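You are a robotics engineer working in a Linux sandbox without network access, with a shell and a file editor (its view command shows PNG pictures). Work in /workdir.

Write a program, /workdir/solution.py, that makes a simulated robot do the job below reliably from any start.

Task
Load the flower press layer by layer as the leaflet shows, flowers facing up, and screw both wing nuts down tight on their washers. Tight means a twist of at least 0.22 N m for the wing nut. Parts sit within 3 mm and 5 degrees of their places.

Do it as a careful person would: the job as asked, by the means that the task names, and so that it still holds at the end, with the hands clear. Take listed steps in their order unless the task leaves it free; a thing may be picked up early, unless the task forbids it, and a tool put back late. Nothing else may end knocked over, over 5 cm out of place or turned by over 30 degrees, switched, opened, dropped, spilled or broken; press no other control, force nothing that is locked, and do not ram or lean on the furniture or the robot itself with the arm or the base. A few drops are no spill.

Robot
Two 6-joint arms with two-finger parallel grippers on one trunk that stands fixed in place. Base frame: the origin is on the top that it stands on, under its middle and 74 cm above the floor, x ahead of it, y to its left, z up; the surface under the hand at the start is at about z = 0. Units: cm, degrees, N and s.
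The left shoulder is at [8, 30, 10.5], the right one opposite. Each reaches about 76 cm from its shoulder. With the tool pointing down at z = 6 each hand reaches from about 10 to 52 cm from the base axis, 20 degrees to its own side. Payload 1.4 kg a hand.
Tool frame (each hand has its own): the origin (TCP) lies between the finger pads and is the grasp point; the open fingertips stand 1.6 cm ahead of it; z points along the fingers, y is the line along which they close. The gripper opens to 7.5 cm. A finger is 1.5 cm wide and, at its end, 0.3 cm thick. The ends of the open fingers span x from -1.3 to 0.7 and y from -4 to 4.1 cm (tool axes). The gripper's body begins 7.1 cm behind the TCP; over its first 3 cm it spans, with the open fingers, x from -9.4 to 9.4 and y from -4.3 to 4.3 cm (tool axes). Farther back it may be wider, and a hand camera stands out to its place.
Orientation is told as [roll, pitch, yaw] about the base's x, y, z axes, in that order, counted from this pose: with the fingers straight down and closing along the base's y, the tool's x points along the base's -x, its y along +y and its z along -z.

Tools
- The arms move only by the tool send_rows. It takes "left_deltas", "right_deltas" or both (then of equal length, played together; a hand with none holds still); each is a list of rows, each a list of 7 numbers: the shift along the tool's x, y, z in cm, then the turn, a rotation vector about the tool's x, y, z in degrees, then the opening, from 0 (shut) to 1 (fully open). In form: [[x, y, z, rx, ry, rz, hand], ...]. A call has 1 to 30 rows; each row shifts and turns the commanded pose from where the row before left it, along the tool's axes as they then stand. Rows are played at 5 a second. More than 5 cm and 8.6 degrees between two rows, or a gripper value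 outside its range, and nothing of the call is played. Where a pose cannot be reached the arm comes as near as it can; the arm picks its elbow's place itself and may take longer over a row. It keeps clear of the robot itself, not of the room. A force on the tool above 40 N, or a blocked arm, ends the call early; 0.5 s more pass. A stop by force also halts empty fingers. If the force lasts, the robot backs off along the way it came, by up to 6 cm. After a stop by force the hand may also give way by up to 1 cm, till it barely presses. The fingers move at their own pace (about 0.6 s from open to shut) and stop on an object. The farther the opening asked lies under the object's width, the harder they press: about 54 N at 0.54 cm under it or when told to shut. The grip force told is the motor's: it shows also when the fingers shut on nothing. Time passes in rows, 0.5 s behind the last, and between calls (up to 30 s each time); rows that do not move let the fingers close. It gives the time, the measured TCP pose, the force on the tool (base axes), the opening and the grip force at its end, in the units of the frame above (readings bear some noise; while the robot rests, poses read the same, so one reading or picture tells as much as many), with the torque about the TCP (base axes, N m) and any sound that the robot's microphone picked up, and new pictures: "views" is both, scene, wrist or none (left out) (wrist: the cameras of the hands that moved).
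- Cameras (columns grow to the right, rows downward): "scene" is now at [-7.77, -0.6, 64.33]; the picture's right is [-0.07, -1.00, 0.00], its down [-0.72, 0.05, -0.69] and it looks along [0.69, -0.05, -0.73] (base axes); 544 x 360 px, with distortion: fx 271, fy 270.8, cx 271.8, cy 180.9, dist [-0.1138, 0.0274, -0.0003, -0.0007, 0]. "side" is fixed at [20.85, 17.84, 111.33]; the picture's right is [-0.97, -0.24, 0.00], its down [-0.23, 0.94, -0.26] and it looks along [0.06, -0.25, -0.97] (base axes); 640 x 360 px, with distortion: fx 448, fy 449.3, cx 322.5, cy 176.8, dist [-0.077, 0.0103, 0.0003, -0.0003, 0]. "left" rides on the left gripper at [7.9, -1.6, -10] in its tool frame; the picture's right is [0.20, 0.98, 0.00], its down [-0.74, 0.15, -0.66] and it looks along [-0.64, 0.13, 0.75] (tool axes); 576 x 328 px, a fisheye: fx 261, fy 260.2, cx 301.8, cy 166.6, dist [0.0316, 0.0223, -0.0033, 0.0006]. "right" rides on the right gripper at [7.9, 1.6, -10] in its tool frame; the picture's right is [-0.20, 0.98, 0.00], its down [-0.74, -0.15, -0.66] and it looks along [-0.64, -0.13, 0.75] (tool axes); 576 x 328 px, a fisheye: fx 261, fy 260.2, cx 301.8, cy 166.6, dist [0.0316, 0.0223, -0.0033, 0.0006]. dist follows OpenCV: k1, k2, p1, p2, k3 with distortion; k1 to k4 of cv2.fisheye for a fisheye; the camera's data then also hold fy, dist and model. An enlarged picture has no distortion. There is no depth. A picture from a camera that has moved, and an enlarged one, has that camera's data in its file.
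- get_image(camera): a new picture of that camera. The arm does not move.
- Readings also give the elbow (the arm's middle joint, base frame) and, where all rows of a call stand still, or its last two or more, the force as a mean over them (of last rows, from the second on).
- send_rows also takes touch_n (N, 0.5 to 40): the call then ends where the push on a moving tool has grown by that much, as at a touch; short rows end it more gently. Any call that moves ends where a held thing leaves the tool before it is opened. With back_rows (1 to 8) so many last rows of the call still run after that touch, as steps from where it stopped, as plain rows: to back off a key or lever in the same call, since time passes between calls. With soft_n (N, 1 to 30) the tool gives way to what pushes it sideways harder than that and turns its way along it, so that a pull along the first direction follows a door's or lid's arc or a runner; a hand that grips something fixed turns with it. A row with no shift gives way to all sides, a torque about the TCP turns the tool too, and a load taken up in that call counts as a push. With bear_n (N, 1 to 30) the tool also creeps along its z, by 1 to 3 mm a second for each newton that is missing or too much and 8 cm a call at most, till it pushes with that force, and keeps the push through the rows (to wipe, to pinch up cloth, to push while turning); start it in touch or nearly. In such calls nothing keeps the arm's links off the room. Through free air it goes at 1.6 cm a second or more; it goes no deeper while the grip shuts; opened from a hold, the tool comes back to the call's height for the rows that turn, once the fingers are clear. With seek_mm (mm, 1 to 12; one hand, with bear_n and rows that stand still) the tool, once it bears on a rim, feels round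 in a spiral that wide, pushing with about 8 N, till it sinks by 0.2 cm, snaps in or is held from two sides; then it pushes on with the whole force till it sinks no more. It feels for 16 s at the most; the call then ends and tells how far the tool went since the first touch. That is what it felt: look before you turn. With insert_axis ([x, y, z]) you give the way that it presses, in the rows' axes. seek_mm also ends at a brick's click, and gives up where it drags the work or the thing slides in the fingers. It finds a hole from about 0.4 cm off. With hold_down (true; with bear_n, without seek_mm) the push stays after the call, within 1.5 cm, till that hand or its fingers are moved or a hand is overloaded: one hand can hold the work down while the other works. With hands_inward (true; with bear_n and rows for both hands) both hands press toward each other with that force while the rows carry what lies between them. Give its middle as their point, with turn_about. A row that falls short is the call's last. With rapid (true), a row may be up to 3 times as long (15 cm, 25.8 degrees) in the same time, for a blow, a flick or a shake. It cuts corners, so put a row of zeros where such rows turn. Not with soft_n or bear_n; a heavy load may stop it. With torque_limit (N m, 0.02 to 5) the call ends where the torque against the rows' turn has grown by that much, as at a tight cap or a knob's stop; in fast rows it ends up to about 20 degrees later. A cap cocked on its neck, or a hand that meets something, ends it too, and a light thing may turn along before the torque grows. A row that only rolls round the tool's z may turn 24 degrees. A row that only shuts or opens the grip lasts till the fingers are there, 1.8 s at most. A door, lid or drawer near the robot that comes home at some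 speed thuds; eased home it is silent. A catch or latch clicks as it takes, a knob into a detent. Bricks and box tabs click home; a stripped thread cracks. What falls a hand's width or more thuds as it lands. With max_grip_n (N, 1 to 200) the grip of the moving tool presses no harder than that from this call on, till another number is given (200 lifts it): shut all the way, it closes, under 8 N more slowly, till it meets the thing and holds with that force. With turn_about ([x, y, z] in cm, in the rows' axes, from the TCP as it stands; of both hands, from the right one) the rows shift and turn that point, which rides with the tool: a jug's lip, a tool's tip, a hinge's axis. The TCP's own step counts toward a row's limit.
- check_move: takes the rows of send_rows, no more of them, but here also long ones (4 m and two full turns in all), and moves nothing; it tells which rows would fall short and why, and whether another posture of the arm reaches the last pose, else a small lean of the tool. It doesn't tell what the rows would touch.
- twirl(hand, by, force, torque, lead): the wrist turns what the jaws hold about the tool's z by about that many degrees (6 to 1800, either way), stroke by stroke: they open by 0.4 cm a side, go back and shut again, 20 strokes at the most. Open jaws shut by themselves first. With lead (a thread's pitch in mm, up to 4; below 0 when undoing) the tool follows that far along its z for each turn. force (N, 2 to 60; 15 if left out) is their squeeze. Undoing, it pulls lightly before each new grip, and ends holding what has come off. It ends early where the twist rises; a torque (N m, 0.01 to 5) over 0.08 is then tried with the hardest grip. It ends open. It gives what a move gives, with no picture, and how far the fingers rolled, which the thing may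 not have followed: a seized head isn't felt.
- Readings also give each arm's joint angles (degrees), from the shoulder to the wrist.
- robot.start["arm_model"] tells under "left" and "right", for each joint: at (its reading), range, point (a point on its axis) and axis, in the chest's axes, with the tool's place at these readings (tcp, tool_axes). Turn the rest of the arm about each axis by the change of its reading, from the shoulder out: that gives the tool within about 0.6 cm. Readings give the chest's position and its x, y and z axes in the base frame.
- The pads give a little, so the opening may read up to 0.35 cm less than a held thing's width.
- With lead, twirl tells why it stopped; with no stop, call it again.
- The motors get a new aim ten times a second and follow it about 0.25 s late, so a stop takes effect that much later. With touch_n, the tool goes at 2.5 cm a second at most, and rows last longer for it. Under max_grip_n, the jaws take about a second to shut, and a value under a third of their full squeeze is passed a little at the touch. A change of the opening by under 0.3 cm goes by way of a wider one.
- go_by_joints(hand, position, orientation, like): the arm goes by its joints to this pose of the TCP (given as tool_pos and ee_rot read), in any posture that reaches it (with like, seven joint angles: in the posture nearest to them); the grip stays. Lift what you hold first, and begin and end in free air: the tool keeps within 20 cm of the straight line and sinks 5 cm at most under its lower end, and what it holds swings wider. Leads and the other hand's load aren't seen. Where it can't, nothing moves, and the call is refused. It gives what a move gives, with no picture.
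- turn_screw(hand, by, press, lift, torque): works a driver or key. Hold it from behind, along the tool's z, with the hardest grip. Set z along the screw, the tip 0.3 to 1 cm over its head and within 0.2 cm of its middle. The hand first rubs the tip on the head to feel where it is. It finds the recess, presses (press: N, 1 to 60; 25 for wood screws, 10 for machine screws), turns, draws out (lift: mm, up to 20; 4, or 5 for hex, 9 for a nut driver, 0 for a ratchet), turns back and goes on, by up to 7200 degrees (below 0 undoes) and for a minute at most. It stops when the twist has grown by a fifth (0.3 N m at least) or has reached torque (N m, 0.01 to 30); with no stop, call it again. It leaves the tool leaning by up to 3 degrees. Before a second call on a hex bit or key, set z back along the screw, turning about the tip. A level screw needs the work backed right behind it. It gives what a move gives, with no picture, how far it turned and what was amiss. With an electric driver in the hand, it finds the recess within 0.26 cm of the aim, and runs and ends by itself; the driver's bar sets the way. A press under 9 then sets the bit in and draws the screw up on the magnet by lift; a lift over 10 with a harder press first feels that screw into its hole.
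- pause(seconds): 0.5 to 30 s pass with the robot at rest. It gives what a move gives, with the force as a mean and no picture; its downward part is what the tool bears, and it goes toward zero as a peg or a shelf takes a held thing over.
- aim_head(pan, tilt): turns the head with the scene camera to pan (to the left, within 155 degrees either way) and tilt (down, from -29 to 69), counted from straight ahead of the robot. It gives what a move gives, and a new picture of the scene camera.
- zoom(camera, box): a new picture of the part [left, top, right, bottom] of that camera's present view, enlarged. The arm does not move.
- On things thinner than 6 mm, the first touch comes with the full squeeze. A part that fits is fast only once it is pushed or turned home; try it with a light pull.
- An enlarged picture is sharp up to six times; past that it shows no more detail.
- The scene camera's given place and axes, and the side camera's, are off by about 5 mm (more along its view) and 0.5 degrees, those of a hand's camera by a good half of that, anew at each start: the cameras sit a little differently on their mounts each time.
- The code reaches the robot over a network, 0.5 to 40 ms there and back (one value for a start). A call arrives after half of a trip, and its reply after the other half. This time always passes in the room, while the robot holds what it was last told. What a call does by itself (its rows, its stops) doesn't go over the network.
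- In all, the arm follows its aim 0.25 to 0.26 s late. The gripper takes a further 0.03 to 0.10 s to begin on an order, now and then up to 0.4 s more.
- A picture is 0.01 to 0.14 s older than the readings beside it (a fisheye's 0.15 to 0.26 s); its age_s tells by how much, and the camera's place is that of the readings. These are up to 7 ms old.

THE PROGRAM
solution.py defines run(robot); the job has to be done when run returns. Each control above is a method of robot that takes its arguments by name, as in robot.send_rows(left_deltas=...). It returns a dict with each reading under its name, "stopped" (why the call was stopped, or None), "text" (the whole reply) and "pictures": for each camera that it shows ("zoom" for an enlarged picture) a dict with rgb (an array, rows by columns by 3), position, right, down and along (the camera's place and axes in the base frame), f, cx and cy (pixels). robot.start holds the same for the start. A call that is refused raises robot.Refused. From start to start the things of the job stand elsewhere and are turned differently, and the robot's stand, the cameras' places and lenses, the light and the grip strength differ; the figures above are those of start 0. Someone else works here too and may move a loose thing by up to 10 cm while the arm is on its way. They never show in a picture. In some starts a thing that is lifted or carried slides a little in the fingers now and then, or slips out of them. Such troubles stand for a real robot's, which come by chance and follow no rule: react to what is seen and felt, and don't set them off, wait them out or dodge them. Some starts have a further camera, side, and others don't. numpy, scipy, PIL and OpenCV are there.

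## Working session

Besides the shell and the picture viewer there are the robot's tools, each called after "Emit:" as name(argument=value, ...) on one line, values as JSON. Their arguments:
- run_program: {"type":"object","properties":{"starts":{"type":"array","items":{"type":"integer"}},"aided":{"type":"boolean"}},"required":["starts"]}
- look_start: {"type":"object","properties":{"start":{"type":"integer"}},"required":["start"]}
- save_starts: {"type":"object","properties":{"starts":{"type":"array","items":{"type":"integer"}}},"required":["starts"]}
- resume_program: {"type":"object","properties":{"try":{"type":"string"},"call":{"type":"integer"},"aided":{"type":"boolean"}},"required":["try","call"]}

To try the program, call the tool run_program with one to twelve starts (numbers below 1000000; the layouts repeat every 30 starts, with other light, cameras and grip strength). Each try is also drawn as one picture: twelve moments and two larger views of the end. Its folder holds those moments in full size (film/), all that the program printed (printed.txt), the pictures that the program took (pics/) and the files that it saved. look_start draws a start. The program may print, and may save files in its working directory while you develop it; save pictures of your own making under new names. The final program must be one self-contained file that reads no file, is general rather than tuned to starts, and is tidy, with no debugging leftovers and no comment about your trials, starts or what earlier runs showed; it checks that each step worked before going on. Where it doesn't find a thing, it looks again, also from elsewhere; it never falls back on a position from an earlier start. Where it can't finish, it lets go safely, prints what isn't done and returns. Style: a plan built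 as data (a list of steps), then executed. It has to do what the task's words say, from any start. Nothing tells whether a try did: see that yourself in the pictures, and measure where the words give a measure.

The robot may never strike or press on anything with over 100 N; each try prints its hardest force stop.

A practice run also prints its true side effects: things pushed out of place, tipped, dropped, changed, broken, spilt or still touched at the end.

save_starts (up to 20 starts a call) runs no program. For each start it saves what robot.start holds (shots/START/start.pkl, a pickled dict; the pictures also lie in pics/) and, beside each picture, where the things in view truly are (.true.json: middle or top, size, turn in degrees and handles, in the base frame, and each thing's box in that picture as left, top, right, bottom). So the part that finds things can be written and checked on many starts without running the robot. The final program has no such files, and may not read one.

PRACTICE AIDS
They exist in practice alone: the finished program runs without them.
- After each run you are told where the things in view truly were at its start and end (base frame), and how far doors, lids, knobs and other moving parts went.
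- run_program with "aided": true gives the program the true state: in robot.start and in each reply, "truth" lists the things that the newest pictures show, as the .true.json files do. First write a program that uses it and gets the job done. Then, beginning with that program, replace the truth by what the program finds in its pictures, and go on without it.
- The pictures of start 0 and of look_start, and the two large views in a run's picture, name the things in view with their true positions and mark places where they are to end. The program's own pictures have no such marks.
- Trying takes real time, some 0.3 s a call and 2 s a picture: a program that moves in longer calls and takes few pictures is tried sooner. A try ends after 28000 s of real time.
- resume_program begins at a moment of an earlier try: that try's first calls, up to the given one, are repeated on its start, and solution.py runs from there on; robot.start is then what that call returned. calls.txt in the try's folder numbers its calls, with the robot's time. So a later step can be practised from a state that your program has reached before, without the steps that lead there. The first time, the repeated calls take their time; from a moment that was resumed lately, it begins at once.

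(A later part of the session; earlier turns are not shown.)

```bash
cd /workdir; cat src/h_job.py
```

```text
# ---------------------------------------------------------------- the job

TIGHT = 0.5
TRIES = 7


def flat_holds(part):
    """Ways to hold a strip or a washer; the cost tells how much worse than the best each is."""
    level, width = part.world, 2 * HALF_WIDTH
    if part.kind == "washer":
        level, width = pose(level[:3, 3], turn(np.degrees(np.cross(Z, level[:3, 2])))), 2 * WASHER_RADIUS
        ways = [(yaw, 0, 0, 0) for yaw in range(-165, 181, 15)]
    else:
        stances = [*itertools.product((20, 10, 0), (2.5, 1, -1, 4)), (30, 2.5), (30, 4), (0, -2.5), (0, -4), (-10, -2.5), (-20, -2.5)]
        ways = [(yaw, lean, np.sign(-yaw) * offset, abs(lean - 20) / 10 + (lean > 20) + abs(offset - 2.5) / 2)
                for yaw in (-90, 90) for lean, offset in stances]
    deepest = {"washer": 0.35, "plate": 0.0}.get(part.kind, 0.55)
    for (yaw, lean, offset, cost), depth in itertools.product(ways, (deepest, 0.2, -0.08)):
        tip = Fingers.TIP * np.cos(np.radians(lean)) + 0.7 * abs(np.sin(np.radians(lean)))
        yield Hold(cost + 6 * abs(deepest - depth), level @ hand_pose([0, offset, tip - depth], yaw, lean), width)


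def nut_holds(nut, contacts, depth, lean_most):
    """Ways to hold a nut between two of its points, so deep in the fingers as the table and the board allow."""
    contacts = carry(nut.world, contacts)
    span, width = unit(contacts[1] - contacts[0]), length(contacts[1] - contacts[0])
    floor, roll = carry(nut.world, nut.shape.corners)[:, 2].min(), np.degrees(np.arcsin(span[2]))
    tips = np.vstack([Fingers(gap).tips() for gap in (width - 0.2, width + 1.1)])
    shares = [0] if abs(roll) < 6 else [share for share in (0, 0.5, 1) if abs(roll * share) < 40 and abs(roll * (1 - share)) < 20]
    for share, flip, lean in itertools.product(shares, (0, 180), range(-lean_most, lean_most + 1, 5)):
        centred = pose(contacts.mean(0), turn(Z * (heading(span) - 90)) @ turn(X * share * roll)) @ hand_pose([0, 0, 0], flip, lean)
        for across, short in ((0, 0), (0.3, 0), (-0.3, 0), (0.6, 0), (0, depth - 0.3)):
            tool = centred @ pose([across, 0, depth - short - Fingers.TIP])
            x, y, z = carry(tool, tips).T
            tool = shifted(tool, Z * max(0, (np.maximum(floor, BOARD_TOP * (outside_board(x, y) < 0)) + 0.1 - z).max()))
            x, _, z = carry(inverse(tool), contacts).T
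            on_pad = np.min([Fingers.TIP - z, 0.62 - x, 0.78 * (x + 0.7) + 0.63 * (Fingers.TIP - z)]) + 0.15
            if on_pad > 0.12:
                yield Hold(1 / min(on_pad, 0.7) + abs(across) + short + ((1 - share) * roll / 14) ** 2, tool, width)


def outermost(nut):
    """Pairs of a nut's points that upright fingers would meet about opposite each other, however it lies."""
    corners = carry(nut.world, nut.shape.corners)
    for yaw in range(0, 180, 10):
        way = turn(Z * yaw)[0]
        ends = [(corners @ way).argmin(), (corners @ way).argmax()]
        if unit(corners[ends[1]] - corners[ends[0]]) @ way > 0.96:
            yield nut.shape.corners[ends]


def askew(nut, tool):
    """The angle between the nut's axis and the hand's."""
    return 180 - slope(inverse(tool) @ nut.world)


class Job(Handling):
    """Carries out the steps of a plan."""

    def __init__(self, robot, plan):
        super().__init__(robot, [step.kind for step in plan if step.action != "tighten"])
        self.remaining = list(plan)

    def execute(self):
        self.prepare()
        while self.remaining:
            self.attempt(self.remaining[0])
            self.remaining.pop(0)

    def attempt(self, step):
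        for tried in range(TRIES):
            try:
                if tried:
                    self.recover()
                self.grasp = None
                return getattr(self, step.action)(step)
            except (Trouble, self.robot.Refused) as trouble:
                print(f"{step.action} {step.kind}: {trouble}")
        raise Trouble(f"gave up after {TRIES} tries")

    def recover(self):
        """Empties the hands and forgets where the loose parts lie."""
        self.failed += [self.grasp] if self.grasp else []
        for arm in self.busy_first():
            self.give_back(arm)
        self.loose = []

    def busy_first(self):
        return sorted(self.arms, key=lambda arm: (self.held_by(arm) is None, arm.tool.place[2]))

    def stand_clear(self):
        for arm in self.busy_first():
            try:
                self.give_back(arm)
                self.park(arm)
            except (Trouble, self.robot.Refused) as trouble:
                print(f"The {arm.side} hand could not be parked: {trouble}")

    # ---- putting parts on the bolts

    def seat_of(self, step, part_axes):
        """The seat's pose, turned about the bolt no more than need be."""
        yaw = heading(part_axes[:, 0])
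        return self.bolts.world @ pose(step.seat, turn(Z * (yaw if step.kind in SMALL else 180 * round(yaw / 180))))

    def off_seat(self, frame, step):
        """How far a part's middle, or a hand, is beside the step's seat."""
        return length((frame.place - carry(self.bolts.world, step.seat))[:2])

    def off_bolts(self, part):
        """How far the part's worse hole is from a bolt's axis, and how far above the bolt's top."""
        holes = carry(inverse(self.bolts.world), holes_of(part))
        return np.hypot(holes[:, 0], np.abs(holes[:, 1]) - BOLT_Y).max(), holes[:, 2].max() - BOLT_TOP

    def on_bolt(self, nut):
        return self.off_bolts(nut)[0] < 0.4 and slope(nut.world) < 12

    def look_again(self, part, step):
        """Looks from close by at a part that seems to be at its seat already. Returns whether it was seen."""
        if self.off_seat(part, step) > 1.2:
            return False
        arm = self.turner(step)
        self.calibrate(arm)
        self.travel(arm, hand_pose([0, step.seat[1], BOLT_TOP + 4.5], -60 * arm.sign, 10))
        return self.look_at(arm, part, True)

    def placing(self, arm, step, in_hand, z, yaw=None):
        """The tool's pose that holds a part over its seat with the underside at a height."""
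        if step.kind in SMALL:
            if yaw is None:
                yaw = arm.bearing(step.seat) + 90 if step.kind == "nut" else 45 * arm.sign
            axes = turn(Z * (yaw - heading(in_hand[1, :3]) + 90))
        else:
            axes = turn(Z * (0 if in_hand[0, 1] * arm.sign > 0 else 180))
        return at_height(self.seat_of(step, axes), z) @ inverse(in_hand)

    def line_up(self, arm, part, step):
        for height in (1.5, 0.45, 0.45, 0.45):
            self.go(arm, self.placing(arm, step, part.local, BOLT_TOP + height), 0.08 if height < 1 else 0.4)
            self.look_in_hand(arm, part)
            if height < 1 and self.off_bolts(part)[0] < (0.06 if part.kind in SMALL else 0.1):
                return

    def thread(self, arm, part, step, depth, enough):
        """Lowers a part's holes by some depth over the tops of the bolts, until they have sunk enough."""
        for _ in range(5):
            self.line_up(arm, part, step)
            arm.move(self.placing(arm, step, part.local, BOLT_TOP - depth), pace=0.2, free=False)
            self.look_in_hand(arm, part)
            aside, above = self.off_bolts(part)
            if aside < 0.3 and above < -enough:
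                return
            arm.move(shifted(arm.tool.local, Z * 1.5), pace=0.5)
        raise Trouble(f"the {part.kind} does not go over the bolt")

    def accept(self, part, step):
        """Takes a part as fitted if it has been seen in its place."""
        above = np.abs(holes_of(part)[:, 2] - step.seat[2]).max()
        if self.off_seat(part, step) > 0.28 or above > 0.22 or slope(part.world) > 7:
            return False
        self.loose.remove(part)
        self.wanted.remove(part.kind)
        self.fitted.append(part)
        part.local = at_height(pose(part.place, turn(Z * heading(part.world[:3, 0]))), step.seat[2])
        return True

    # ---- strips and washers

    def flat_options(self, part, step):
        for hold, arm in itertools.product(flat_holds(part), self.arms):
            there = self.placing(arm, step, inverse(hold.tool) @ part.world, BOLT_TOP + 1)
            yield arm, hold._replace(cost=hold.cost + length(step_to(there, hold.tool)[3:]) / 30), there

    def lay(self, step):
        part = self.choose(step)
        if self.look_again(part, step) and self.accept(part, step):
            return
        arm = self.pick(part, lambda: self.flat_options(part, step))

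        def lowest():
            tips = carry(inverse(part.local), Fingers(self.grasp.width).tips())[:, 2].min()
            return step.seat[2] + max(0, -tips) + 0.15

        depth = min(1.0, BOLT_TOP - lowest())
        self.thread(arm, part, step, depth, 0.35 * depth)
        arm.move(self.placing(arm, step, part.local, lowest()), pace=0.4, free=False)
        self.let_go(arm, part)
        arm.move(at_height(arm.tool.local, BOLT_TOP + 3.5), pace=1)
        part.local = self.seat_of(step, part.world[:3, :3])
        if not (self.look_at(arm, part, True) and self.accept(part, step)):
            raise Trouble(f"the {part.kind} does not lie in its place")

    # ---- standing a nut up

    def nut_options(self, nut, turner):
        """Best is a hold on the wing tips along the nut's axis by the arm that is to turn it; next, one to stand it up from."""
        if self.on_bolt(nut):
            raise Trouble("the nut is on a bolt and must not be lifted")
        ways = [(WING_TIPS, WING_GRIP, 45, 0), (BOSS_SIDES, 0.45, 45, 0), (BOSS_ENDS, 0.45, 45, 9)]
        ways += [(contacts, WING_GRIP, 5, 7) for contacts in outermost(nut)]
        for contacts, depth, lean_most, extra in ways:
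            for hold, arm in itertools.product(nut_holds(nut, contacts, depth, lean_most), self.arms):
                angle = askew(nut, hold.tool)
                if angle <= 12 and arm is turner and contacts is WING_TIPS:
                    cost = angle / 4
                else:
                    cost = 6 + extra + angle / 25 + np.clip(angle - 70, 0, 30) / 6 + (180 - slope(hold.tool)) / 30
                yield arm, hold._replace(cost=hold.cost + cost), hold.tool

    def plan_rest(self, arm, nut, turner):
        """A pose to let the nut go in: so that it stands up, or else so that it lies with its wings toward the arm."""
        stack = heights(np.zeros((1, 3)), [self.press] + self.fitted)[0]
        spots = [(x, y, BOARD_TOP) for x in (-7, -15.5) for y in (-13, -6, 0, 6, 13)] + [(0, y, stack) for y in (-3, -1.5, 0, 1.5, 3)]
        into_hand, options = inverse(nut.local), []
        turns = [turn(unit(np.cross(Z, nut.local[2, :3])) * tilt) for tilt in (0, 8, 16, 24)] + [turn(Y * LYING), turn(Y * -LYING)]
        turns += [(tool @ nut.local)[:3, :3] for tool in (self.grasp.tool, hand_pose([0, 0, 0], 0))]
        for spot, yaw, tilted in itertools.product(spots, range(0, 360, 15), turns):
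            axes = turn(Z * yaw) @ tilted
            rest = pose(spot - Z * (nut.shape.corners @ axes[2]).min(), axes)
            lean, raised = 180 - slope(rest @ into_hand), spot[2] > BOARD_TOP
            cost = (lean / 35) ** 2 + raised + sum(max(0, length((spot - a.shoulder)[:2]) / 6 - 5.5) ** 2 for a in {arm, turner})
            if slope(rest) < 45:
                cost += (slope(rest) / 13) ** 2
            else:
                cost += 20 + abs(wrapped(heading(-axes[:, 2]) - turner.bearing(spot))) / 10 + abs(spot[0] + 7) / 3
            if lean < (75 if raised else 55) and not (raised and slope(rest) > 45):
                options.append((cost, len(options), rest, raised))
        for _, _, rest, raised in sorted(options):
            tool, gap = rest @ into_hand, self.grasp.width + 1.8
            if (arm.room_at(tool) > 2 and self.clearance(Thing("nut", nut.shape, shifted(rest, 0.7 * Z)), [nut]) > 0.6
                    and self.hand_clearance(shifted(tool, 0.4 * Z), gap, nut) > 0.25 and self.body_clearance(tool) > 0.8
                    and (raised or self.press_clearance(tool, gap) > 1) and self.may_travel(arm, tool, 3.5)):
                return rest
        raise Trouble("there is no place to stand the nut up")

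    def stand_up(self, arm, nut, turner):
        """Sets the held nut down so that the arm that is to turn it can take it along its axis."""
        self.travel(arm, shifted(arm.tool.local, 3 * Z))
        self.look_at(arm, nut, True)
        rest = self.plan_rest(arm, nut, turner)
        for height in (3, 1):
            self.go(arm, shifted(rest, Z * height) @ inverse(nut.local), 0.5 if height > 1 else 0.2)
            self.look_at(arm, nut, True)
        arm.move(shifted(rest, -0.2 * Z) @ inverse(nut.local), pace=0.3, free=False)
        self.let_go(arm, nut)
        arm.move(shifted(arm.tool.local, 4 * Z), pace=1)
        if slope(rest) < 45:
            foot = carry(rest, nut.shape.corners)[:, 2].min()
            nut.local = at_height(pose(rest[:3, 3], turn(Z * (heading(rest[:3, 1]) - 90))), foot)

    def fetch_nut(self, nut, turner):
        """Ends with the nut in the hand that is to turn it, held along its axis."""
        for _ in range(5):
            for arm in self.arms:
                self.park(arm)
            before = nut.local
            seen = self.confirm_nut(nut, self.head)
            nut.local = nut.local if seen else before
            arm = self.pick(nut, lambda: self.nut_options(nut, turner), nut.middle if seen else None)
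            if arm is turner and askew(nut, arm.tool.local) < 15 and self.grasp.width > 3.7:
                return
            self.stand_up(arm, nut, turner)
        raise Trouble("the nut does not stand up")

    # ---- turning a nut

    def turner(self, step):
        return min(self.arms, key=lambda arm: length(arm.shoulder - step.seat))

    def wrench(self, step, z, yaw):
        """The tool's pose on a nut whose underside is at a height on the step's bolt."""
        return self.bolts.world @ hand_pose([*step.seat[:2], z + WING_TIPS[0, 2] - WING_GRIP + Fingers.TIP], yaw)

    def take_wings(self, arm, nut, step, look):
        """Brings the open hand round a nut on its bolt, wound back as far as may be, and grips. Returns the hand's yaw."""
        def yaw():
            middle = arm.bearing(step.seat) + 20
            return middle + wrapped(heading(nut.world[:3, 0]) - middle, 180)

        def look_on_bolt():
            if not (self.look_at(arm, nut, True) and self.on_bolt(nut)):
                raise Trouble("the nut does not sit on its bolt")

        arm.opening = (WING_SPAN + 1.6) / 7.5
        if arm.in_step and length(arm.tool.place - self.wrench(step, nut.place[2], 0)[:3, 3]) < 1:
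            arm.move(self.wrench(step, nut.place[2], yaw()), pace=1.5)
            if look:
                look_on_bolt()
        else:
            self.calibrate(arm)
            self.travel(arm, self.wrench(step, nut.place[2] + 2.5, yaw()))
            look_on_bolt()
        for _ in range(2):
            if apart(arm.tool.local, self.wrench(step, nut.place[2], yaw())) > 0.9 or self.off_seat(arm.tool, step) > 0.2:
                self.go(arm, self.wrench(step, nut.place[2], yaw()), 0.15)
                look_on_bolt()
        start = heading(arm.tool.local[:3, 1]) - 90
        arm.grip(0, 200)
        if abs(arm.gap - WING_SPAN + 0.15) > 0.25:
            arm.grip(WING_SPAN + 1.6)
            raise Trouble("the fingers did not meet the nut's wings")
        return yaw() + wrapped(start - yaw())

    def screw_on(self, step):
        arm, nut = self.turner(step), self.choose(step)
        end = arm.bearing(step.seat) - 90
        if not (self.look_again(nut, step) and self.on_bolt(nut)):
            self.fetch_nut(nut, arm)
            self.thread(arm, nut, step, 0.6, 0.07)
            arm.move(self.placing(arm, step, nut.local, BOLT_TOP - 0.7, end), pace=1.4, free=False, torque_limit=0.15)
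            self.let_go(arm, nut)
            nut.local = at_height(self.seat_of(step, nut.world[:3, :3]), BOLT_TOP - 0.25)
        self.grasp, stops = None, 0
        for stroke in range(30):
            start = self.take_wings(arm, nut, step, stroke % 3 == 0)
            stopped = arm.move(self.wrench(step, nut.place[2] - 0.2, end), pace=1.5, free=False, torque_limit=0.15)["stopped"]
            yaw = end + wrapped(heading(arm.tool.local[:3, 1]) - 90 - end - 90) + 90
            nut.local = at_height(self.seat_of(step, turn(Z * yaw)), nut.place[2] - PITCH * (start - yaw) / 360)
            arm.grip(WING_SPAN + 1.6)
            if stopped:
                arm.move(shifted(arm.tool.local, 2.5 * Z), pace=1)
                if self.look_at(arm, nut, True) and self.accept(nut, step):
                    return
                if (stops := stops + 1) > 3:
                    break
        raise Trouble("the nut does not run down to its washer")

    def tighten(self, step):
        """Turns on in small steps until the wrist's torque, which includes its friction, is well above the twist asked."""
        arm = self.turner(step)
        nut = min((part for part in self.fitted if part.kind == "nut"), key=lambda part: self.off_seat(part, step))
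        end = arm.bearing(step.seat) - 112
        for _ in range(6):
            yaw, twists = self.take_wings(arm, nut, step, True), [0, 0]
            while yaw > end and min(twists[-2:]) < TIGHT and arm.gap > WING_SPAN - 0.4 and arm.in_step:
                yaw -= 3 if twists[-1] > 0.3 else 6
                twists.append(arm.move(self.wrench(step, nut.place[2], yaw), free=False)[arm.side + "_torque"][2])
            yaw = heading(arm.tool.local[:3, 1]) - 90
            arm.ease()
            arm.grip(WING_SPAN + 1.6)
            nut.local = pose(nut.local[:3, 3], turn(Z * yaw))
            if min(twists[-2:]) >= TIGHT:
                arm.move(at_height(arm.tool.local, TRAVEL_Z), pace=1)
                return
        raise Trouble("the nut does not get tight")


def run(robot):
    plan = make_plan()
    job = Job(robot, plan)
    try:
        job.execute()
    except (Trouble, robot.Refused) as trouble:
        print(f"Stopped: {trouble}. Not done:", ", ".join(f"{step.action} {step.kind}" for step in job.remaining))
    finally:
        job.stand_clear()
```

```bash
cd /workdir; cat src/a_base.py src/b_shapes.py src/c_vision.py
```

```text
"""Loads the flower press as its leaflet shows and screws both wing nuts tight.

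Lengths are in cm and angles in degrees. The working frame is the drawing board's: its origin is
on the table under the press, its y axis runs along the press. Poses are 4 x 4 matrices.
"""
import collections
import functools
import heapq
import itertools

import cv2
import numpy as np
from scipy import ndimage, optimize, spatial

X, Y, Z = np.eye(3)
DOWN = np.diag([-1.0, 1.0, -1.0])


class Trouble(Exception):
    """A step did not work out."""


# ---------------------------------------------------------------- poses

def turn(vector):
    return cv2.Rodrigues(np.radians(np.asarray(vector, float)))[0]


def turn_of(matrix):
    sine = (matrix - matrix.T)[[2, 0, 1], [1, 2, 0]] / 2
    cosine = (np.trace(matrix) - 1) / 2
    if cosine < -0.9:
        return np.degrees(cv2.Rodrigues(np.ascontiguousarray(matrix))[0].ravel())
    size = np.linalg.norm(sine) + 1e-15
    return np.degrees(sine / size * np.arctan2(size, cosine))


def squared(matrix):
    u, _, v = np.linalg.svd(np.asarray(matrix, float))
    return u @ v


def pose(place=(0, 0, 0), axes=np.eye(3)):
    result = np.eye(4)
    result[:3, :3], result[:3, 3] = axes, place
    return result


def inverse(p):
    return pose(-p[:3, :3].T @ p[:3, 3], p[:3, :3].T)


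def carry(p, points):
    return np.asarray(points, float) @ p[:3, :3].T + p[:3, 3]


def nudged(p, step):
    """The pose shifted by step[:3] and turned about its own origin by step[3:]."""
    return pose(p[:3, 3] + step[:3], turn(step[3:6]) @ p[:3, :3])


def shifted(p, shift):
    return pose(p[:3, 3] + shift, p[:3, :3])


def step_to(target, start):
    return np.r_[target[:3, 3] - start[:3, 3], turn_of(target[:3, :3] @ start[:3, :3].T)]


def heading(vector):
    return np.degrees(np.arctan2(vector[1], vector[0]))


def slope(p):
    """The angle between the pose's z axis and the vertical."""
    return np.degrees(np.arccos(np.clip(p[2, 2], -1, 1)))


def wrapped(angle, period=360):
    return (angle + period / 2) % period - period / 2


def length(vector):
    return np.linalg.norm(vector, axis=-1)


def unit(vector):
    return vector / (length(vector)[..., None] + 1e-12)


def grid(*spans):
    """All combinations of values, each span given as (reach, step) or as 0."""
    values = [np.arange(-round(s[0] / s[1]), round(s[0] / s[1]) + 1) * s[1] if s else [0.0] for s in spans]
    return np.array(list(itertools.product(*values)))


class Frame:
    """A pose relative to a parent frame, or to the board."""

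    def __init__(self, local, parent=None):
        self.local, self.parent = local, parent

    @property
    def world(self):
        return self.local if self.parent is None else self.parent.world @ self.local

    @property
    def place(self):
        return self.world[:3, 3]

    def attach(self, parent):
        self.local = self.world if parent is None else inverse(parent.world) @ self.world
        self.parent = parent


# ---------------------------------------------------------------- shapes of the things

def line(start, end, spacing=0.3, trim=0.12):
    """Points along an edge, and the step from each to the next."""
    start, end = np.array(start, float), np.array(end, float)
    span = length(end - start)
    count = max(1, int(span / spacing))
    margin = min(0.5, max(trim / span, 0.5 / count))
    return start + np.linspace(margin, 1 - margin, count)[:, None] * (end - start), np.tile((end - start) / count, (count, 1))


def ring(middle, radius, count=20):
    angle = np.arange(count) * 2 * np.pi / count
    out = np.c_[np.cos(angle), np.sin(angle), 0 * angle]
    return middle + radius * out, np.cross(Z, out) * radius * 2 * np.pi / count


def joined(pieces):
    return tuple(np.concatenate(column) for column in zip(*pieces))


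def box(one, other):
    return np.array(list(itertools.product(*zip(one, other))), float)


def post(x, y, radius, foot, top, sides=16):
    return np.vstack([ring(np.array([x, y, z]), radius, sides)[0] for z in (foot, top)])


class Shape:
    """Convex solids, each given by its corners, and the level rims (x, y, z, radius) of holes."""

    def __init__(self, solids, rims=(), spacing=0.3):
        self.solids, self.corners = solids, np.vstack(solids)
        self.rims = [ring(np.array(rim[:3]), rim[3], 20) for rim in rims]
        planes, edges = [], []
        for solid in solids:
            hull = spatial.ConvexHull(solid)
            planes.append(np.unique(hull.equations.round(6), axis=0))
            for i, j in np.argwhere(hull.neighbors > np.arange(len(hull.neighbors))[:, None]):
                faces = hull.equations[[i, hull.neighbors[i, j]]]
                cosine = faces[0, :3] @ faces[1, :3]
                if cosine < 0.9999:
                    ends = solid[np.delete(hull.simplices[i], j)]
                    points, steps = line(*ends, min(spacing, max(0.12, length(ends[1] - ends[0]) / 20)), 0.4 * spacing)
                    edges.append((points, steps, np.tile(faces, (len(points), 1, 1)), np.full(len(points), cosine < 0.5)))
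        self.points, self.steps, self.faces, self.sharp = joined(edges)
        self.planes, self.firsts = np.vstack(planes), np.cumsum([0] + [len(p) for p in planes[:-1]])
        self.middle = (self.corners.min(0) + self.corners.max(0)) / 2
        self.radius = length(self.corners - self.middle).max()

    def outline(self, eye):
        facing = (self.faces @ np.r_[eye, 1] > 0).sum(1)
        shown = (facing == 1) | ((facing == 2) & self.sharp)
        return joined([(self.points[shown], self.steps[shown])] + self.rims)

    def cast(self, points, ends):
        """At what share of its way to an end each line from a point last leaves a solid; 0 if it meets none."""
        here = points @ self.planes[:, :3].T + self.planes[:, 3] + 0.02
        rise = (ends - points) @ self.planes[:, :3].T + 1e-9
        enter = np.maximum.reduceat(np.where(rise < 0, -here / rise, 0), self.firsts, 1)
        leave = np.minimum.reduceat(np.where(rise > 0, -here / rise, 1), self.firsts, 1)
        return np.where(leave > np.maximum(enter, 0), leave, 0).max(1)

    def hides(self, points, eye):
        hidden = length(np.cross(unit(points - eye), self.middle - eye)) < self.radius
        if hidden.any():
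            hidden[hidden] = self.cast(points[hidden], eye) > 0
        return hidden

    def clearance(self, points):
        """About how far each point lies outside the solids."""
        return np.maximum.reduceat(points @ self.planes[:, :3].T + self.planes[:, 3], self.firsts, 1).min(1)


class Thing(Frame):
    def __init__(self, kind, shape, local, parent=None):
        super().__init__(local, parent)
        self.kind, self.shape = kind, shape

    @property
    def middle(self):
        return carry(self.world, self.shape.middle)


def heights(points, things):
    """The height of the highest surface at each point's x and y."""
    feet, tops = points * [1, 1, 0], np.zeros(len(points))
    for thing in things:
        into = inverse(thing.world)
        tops = np.maximum(tops, 20 * thing.shape.cast(carry(into, feet), carry(into, feet + 20 * Z)))
    return np.where(tops > 0, tops + 0.02, 0)


BOARD_TOP, RAIL_TOP, BASE_TOP, BOLT_TOP, PEG_TOP = 1.8, 2.6, 3.8, 8.5, 2.7
BOARD_BOX = np.array([[-19.49, -37.93, 0], [13.4, 37.93, BOARD_TOP]])
HALF_WIDTH, HALF_LENGTH, BOLT_Y = 2.6, 8.8, 7.3
WASHER_RADIUS, BOSS_RADIUS, BOSS_HEIGHT, WING_SPAN = 1.095, 0.75, 1.01, 4.0
WING = [(0.6, 0.2), (1.205, 0.42), (1.99, 1.305), (1.95, 1.84), (1.855, 2.045), (1.665, 2.155), (1.195, 2.125),
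        (1.065, 2.01), (0.61, 1.015)]
WING_TIPS, WING_GRIP, PITCH = np.array([[0, -1.97, 1.57], [0, 1.97, 1.57]]), 0.87, 0.1
LYING = 116
RESTING_TILTS = np.array([0, 90, LYING])
BOSS_SIDES, BOSS_ENDS = np.array([[-BOSS_RADIUS, 0, 0.65], [BOSS_RADIUS, 0, 0.65]]), np.array([[0, 0, 0], [0, 0, 1.6]])
THICKNESS = {"card": 0.4, "yellow sheet": 0.4, "blue sheet": 0.4, "blotter": 0.4, "plate": 1.2, "washer": 0.3}


def board_shape():
    slab = box(*BOARD_BOX)
    slab[::2, :2] -= 0.17 * np.sign(slab[::2, :2])
    solids = [slab]
    for s in (-1, 1):
        solids += [post(-11, 9 * s, 0.27, BOARD_TOP, PEG_TOP - 0.07), post(-11, 3 * s, 0.55, BOARD_TOP, PEG_TOP)]
        solids += [box((2.68 * s, -7.48, BOARD_TOP), (3.48 * s, 7.48, 2.7)),
                   box((-1.56, 8.88 * s, BOARD_TOP), (1.56, 9.68 * s, 2.7))]
        solids += [box((-18.3, y - 0.38, BOARD_TOP), (12.4 if s > 0 else 4.1, y + 0.38, RAIL_TOP)) for y in (20.3 * s, 30.7 * s)]
    return Shape(solids)


def press_shape():
    return Shape([box((-HALF_WIDTH, -HALF_LENGTH, BOARD_TOP), (HALF_WIDTH, HALF_LENGTH, BASE_TOP))])


def bolts_shape():
    return Shape([np.vstack([post(0, y, 0.285, BASE_TOP, BOLT_TOP - 0.2), post(0, y, 0.18, BASE_TOP, BOLT_TOP)])
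                  for y in (-BOLT_Y, BOLT_Y)], (), 0.15)


@functools.cache
def part_shape(kind):
    """A part's origin is the middle of its underside; a nut's wings stand along its y axis."""
    if kind == "nut":
        wings = [np.array([(x, s * y, z) for y, z in WING for x in (-0.16, 0.16)]) for s in (-1, 1)]
        return Shape([post(0, 0, BOSS_RADIUS, 0, BOSS_HEIGHT, 32)] + wings, [(0, 0, z, 0.33) for z in (0, BOSS_HEIGHT)], 0.12)
    top = THICKNESS[kind]
    if kind == "washer":
        return Shape([post(0, 0, WASHER_RADIUS, 0, top, 40)], [(0, 0, top, 0.35)], 0.12)
    return Shape([box((-HALF_WIDTH, -HALF_LENGTH, 0), (HALF_WIDTH, HALF_LENGTH, top))],
                 [(0, y, top, 0.4) for y in (-BOLT_Y, BOLT_Y)])


class Fingers:
    """The silhouette of the fingers in the tool's axes, as the hand's camera sees it."""
    TIP = 1.55

    def __init__(self, gap):
        self.gap = gap

    def outline(self, eye):
        pieces = []
        for s in (-1, 1):
            tip, knee, root, front, back, heel = self.placed(s, [
                (0.62, 0.26, 1.48), (0.68, 0.71, -1.29), (0.69, 2.3, -5.1),
                (0.62, 0, 1.48), (-0.7, 0, 1.48), (-4.36, 0.13, -3)])
            pieces += [line(tip, knee, 0.15, 0.3), line(knee, root, 0.2, 0.4), line(tip, front, 0.08, 0.09),
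                       line(front, back, 0.2, 0.25), line(back, heel, 0.25, 0.5)]
        return joined(pieces)

    def placed(self, side, points):
        return (np.array(points, float) + [0, self.gap / 2, 0]) * [1, side, 1]

    def hulls(self):
        """Convex pieces of both fingers, the two tips first."""
        levels = [(self.TIP, -0.7, 0.28), (-1.3, -3.0, 0.72), (-5.8, -6.6, 2.65), (-7.1, -7.6, 2.7)]
        slices = [box((back, 0, z), (0.7, thick, z))[::2] for z, back, thick in levels]
        return [self.placed(s, np.vstack(pair)) for pair in zip(slices, slices[1:]) for s in (-1, 1)]

    def tips(self):
        return np.vstack(self.hulls()[:2])


HAND_BODY = [box((-9.4, y, -10), (1.0, y + 3.5, -6.9)) for y in (-7, -3.5, 0, 3.5)]


@functools.cache
def hand_shape(gap=None):
    """The hand with its camera; given no gap, without the fingers."""
    return Shape(([] if gap is None else Fingers(gap).hulls()) + HAND_BODY + [box((0, -3.5, -15), (9.6, 3.5, -8))])


def gap_between(one, other):
    """About how far two things are from touching."""
    into = inverse(other.world) @ one.world
    least = 3.0
    for points, shape in ((carry(into, one.shape.points), other.shape), (carry(inverse(into), other.shape.points), one.shape)):
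        points = points[np.all((points > shape.corners.min(0) - least) & (points < shape.corners.max(0) + least), 1)]
        least = min(least, shape.clearance(points).min(initial=least))
    return least

# ---------------------------------------------------------------- pictures and model fitting

def camera_pose(picture):
    axes = np.array([picture["right"], picture["down"], picture["along"]], float).T
    return pose(picture["position"], squared(axes))


class View:
    """A picture, the frame of its camera, and a mask of what the robot hides in it."""

    def __init__(self, picture, frame):
        self.frame = frame
        self.image = picture["rgb"].astype(np.float32)
        self.size = np.array(self.image.shape[1::-1])
        self.focal = np.array([picture["f"], picture.get("fy", picture["f"])])
        self.centre = np.array([picture["cx"], picture["cy"]])
        self.model, self.dist = picture.get("model"), picture.get("dist")
        self.mask = np.zeros(self.image.shape[:2], np.uint8)
        self.maps = {}
        self.board_colour = np.array([190.0, 168.0, 138.0])

    def project(self, points):
        """Pixels of points that are given in the camera's axes."""
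        k, side = self.dist, points[..., :2]
        if self.model == "fisheye":
            radius = length(side) + 1e-9
            angle = np.minimum(np.arctan2(radius, points[..., 2]), 1.7)
            a = angle * angle
            flat = side * (angle * (1 + a * (k[0] + a * (k[1] + a * (k[2] + a * k[3])))) / radius)[..., None]
        else:
            flat = side / np.maximum(points[..., 2:], 0.1)
            if k is not None:
                x, y = flat[..., 0], flat[..., 1]
                a = np.minimum(x * x + y * y, 4)
                gain = 1 + a * (k[0] + a * (k[1] + a * k[4]))
                flat = np.stack([x * gain + 2 * k[2] * x * y + k[3] * (a + 2 * x * x),
                                 y * gain + 2 * k[3] * x * y + k[2] * (a + 2 * y * y)], -1)
        return flat * self.focal + self.centre

    def pixels(self, points, frame=None):
        to_camera = inverse(self.frame.world)
        return self.project(carry(to_camera if frame is None else to_camera @ frame.world, points))

    def sample(self, pixels, image=None):
        image = self.image if image is None else image
        where = np.clip(pixels, -1, 4000).reshape(len(pixels), -1, 2).astype(np.float32)
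        values = cv2.remap(image, where, None, cv2.INTER_LINEAR, borderMode=cv2.BORDER_REPLICATE)
        return values.reshape(*pixels.shape[:-1], -1)

    def tones(self, colours):
        """Logarithms of green, of red over green and of blue over green, all against the board's."""
        red, green, blue = np.moveaxis(np.log((colours + 3) / (self.board_colour + 3)), -1, 0)
        return np.stack([green, red - green, blue - green], -1)

    def shows(self, pixels):
        inside = np.all((pixels > 3) & (pixels < self.size - 4), -1)
        at = np.clip(pixels, 0, self.size - 1).astype(int)
        return inside & (self.mask[at[..., 1], at[..., 0]] == 0)

    def hide(self, points, frame=None, margin=2):
        """Masks the convex hull of the points."""
        hull = cv2.convexHull(np.clip(self.pixels(points, frame), -9000, 9000).astype(np.int32))
        cv2.fillConvexPoly(self.mask, hull, 1)
        cv2.polylines(self.mask, [hull], True, 1, 2 * margin)

    def edge_maps(self, blur):
        """Capped edge strength across each of eight directions."""
        if blur not in self.maps:
            smooth = cv2.GaussianBlur(self.image, (0, 0), 1.0)
            gx, gy = cv2.Sobel(smooth, -1, 1, 0) / 8, cv2.Sobel(smooth, -1, 0, 1) / 8
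            xx, xy, yy = (gx * gx).sum(2), (gx * gy).sum(2), (gy * gy).sum(2)
            maps = []
            for a in np.arange(8) * np.pi / 8:
                c, s = np.float32(np.cos(a)), np.float32(np.sin(a))
                across = np.sqrt(np.abs(c * c * xx + 2 * c * s * xy + s * s * yy))
                along = np.sqrt(np.abs(s * s * xx - 2 * c * s * xy + c * c * yy))
                strength = np.clip((across - along) / 12, 0, 1)
                strength[self.mask > 0] = 0.1
                maps.append(cv2.GaussianBlur(strength, (0, 0), blur))
            self.maps[blur] = np.array(maps)
        return self.maps[blur]


class Trace:
    """The stretches of a thing's outline that a view should show."""

    def __init__(self, view, thing, others):
        self.view, self.thing = view, thing
        eye = view.frame.place
        points, steps = thing.shape.outline(carry(inverse(thing.world), eye))
        at = view.pixels(points, thing)
        seen = view.shows(at)
        for other in others:
            if seen.any():
                into = inverse(other.world)
                seen[seen] = ~other.shape.hides(carry(into @ thing.world, points[seen]), carry(into, eye))
        self.points, self.at = points[seen], at[seen]
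        self.lengthwise = np.abs(unit(steps[seen])[:, 1]) > 0.9
        along = (view.pixels(self.points + 0.05 * steps[seen], thing) - self.at) * 20
        self.weight = np.minimum(length(along) / 3, 1)
        self.along = unit(along)
        self.normal = self.along[:, ::-1] * [-1, 1]

    def snap(self, reach):
        """Finds, across the outline, the clearest edge within so many pixels."""
        offsets = np.arange(-reach - 3, reach + 3.01, 0.5)
        lines = (self.at[:, None, None] + offsets[:, None, None] * self.normal[:, None, None]
                 + np.array([-1.0, 0, 1.0])[:, None] * self.along[:, None, None])
        profile = self.view.sample(lines).mean(2)
        strength = length(ndimage.gaussian_filter1d(profile, 1.6, axis=1, order=1)) * 2
        peak = np.zeros(strength.shape, bool)
        peak[:, 1:-1] = (strength[:, 1:-1] >= strength[:, :-2]) & (strength[:, 1:-1] > strength[:, 2:])
        worth = peak * np.sqrt(strength) * np.exp(-0.5 * (offsets / reach) ** 2) * (np.abs(offsets) <= reach)
        best, row = np.clip(worth.argmax(1), 1, len(offsets) - 2), np.arange(len(self.at))
        before, top, after = (strength[row, best + i] for i in (-1, 0, 1))
        offset = offsets[best] + 0.5 * np.clip(0.5 * (before - after) / (before - 2 * top + after - 1e-9), -1, 1)
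        self.edge = self.at + offset[:, None] * self.normal
        self.trust = self.weight * np.clip(top / 3 - 1, 0, 1) * (np.abs(offset) <= reach) * self.view.shows(self.edge)

    def misses(self):
        return ((self.view.pixels(self.points, self.thing) - self.edge) * self.normal).sum(1)


def traces_of(views, things, others):
    traces = [Trace(view, thing, others) for view in views for thing in things]
    return [trace for trace in traces if len(trace.points) > 2]


def search(views, things, frame, steps, others=(), blur=1.5):
    """Moves the frame by that one of the steps which lays the outlines best on edges."""
    traces, start = traces_of(views, things, others), frame.local
    scores = np.zeros(len(steps))
    for trace in traces:
        stride = max(1, len(trace.points) * len(steps) // 400000, int(0.7 / trace.weight.mean()))
        trace.points, trace.weight = trace.points[::stride], trace.weight[::stride] * stride
        trace.bin = np.round(np.arctan2(*trace.normal[::stride].T[::-1]) / (np.pi / 8)).astype(int) % 8
    candidates = [nudged(start, step) for step in steps]
    placed = {}
    for used in {t.thing for t in traces} | {t.view.frame for t in traces}:
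        worlds = []
        for frame.local in candidates if depends(used, frame) else [start]:
            worlds.append(used.world)
        placed[used] = np.array(worlds)
    for trace in traces:
        into = np.linalg.inv(placed[trace.view.frame]) @ placed[trace.thing]
        at = trace.view.project(trace.points @ into[:, :3, :3].transpose(0, 2, 1) + into[:, None, :3, 3])
        at = np.clip(np.rint(at), 0, trace.view.size - 1).astype(int)
        scores += trace.view.edge_maps(blur)[trace.bin, at[..., 1], at[..., 0]] @ trace.weight
    frame.local = candidates[int(scores.argmax())] if traces else start
    return scores.max() / (sum(trace.weight.sum() for trace in traces) + 1e-9)


def depends(frame, ancestor):
    return frame is not None and (frame is ancestor or depends(frame.parent, ancestor))


def fit(views, things, free, others=(), reaches=(6, 4, 3, 2, 2), expected=None):
    """Adjusts the free frames, {frame: spreads}, until the outlines lie on edges.

    Returns each thing's agreement with the views.
    """
    expected = {frame: frame.local for frame in free} | (expected or {})
    spread = np.concatenate([np.asarray(s, float) for s in free.values()]) + 1e-4
    traces = []
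    for reach in reaches:
        traces = traces_of(views, things, others)
        if not traces:
            break
        for trace in traces:
            trace.snap(reach)
        misses = [trace.misses() for trace in traces]
        columns = []
        for frame in free:
            start = frame.local
            moved = [depends(t.thing, frame) != depends(t.view.frame, frame) for t in traces]
            for axis in np.eye(6):
                frame.local = nudged(start, 1e-3 * axis)
                columns.append(np.concatenate([(t.misses() - miss) * 1e3 if moves else 0 * miss
                                               for t, miss, moves in zip(traces, misses, moved)]))
            frame.local = start
        jacobian, miss = np.array(columns).T, np.concatenate(misses)
        trust = np.concatenate([trace.trust for trace in traces])
        off = np.concatenate([step_to(frame.local, expected[frame]) for frame in free])
        step = np.zeros(len(off))
        for scale in reach * np.array([0.6, 0.45, 0.3, 0.25, 0.25]):
            weight = trust / (1 + ((miss + jacobian @ step) / scale) ** 2) / (1 + scale ** 2)
            normal = jacobian.T @ (jacobian * weight[:, None]) + np.diag(spread ** -2)
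            step = -np.linalg.solve(normal, jacobian.T @ (weight * miss) + off / spread ** 2)
        for frame, part in zip(free, step.reshape(-1, 6)):
            frame.local = nudged(frame.local, part)
    return {thing: agreement([trace for trace in traces if trace.thing is thing]) for thing in things}


def agreement(traces):
    """The share of an outline that lies on edges, lengthwise or crosswise if that is less, and how much of it shows."""
    if not traces:
        return 0.0, 0.0
    met, shown, lengthwise = joined([(t.trust * (np.abs(t.misses()) < 1.2), t.weight, t.lengthwise) for t in traces])
    shares = [met[group].sum() / shown[group].sum() for group in (lengthwise, ~lengthwise) if shown[group].sum() > 12]
    return min(shares, default=0.0), shown.sum()
```

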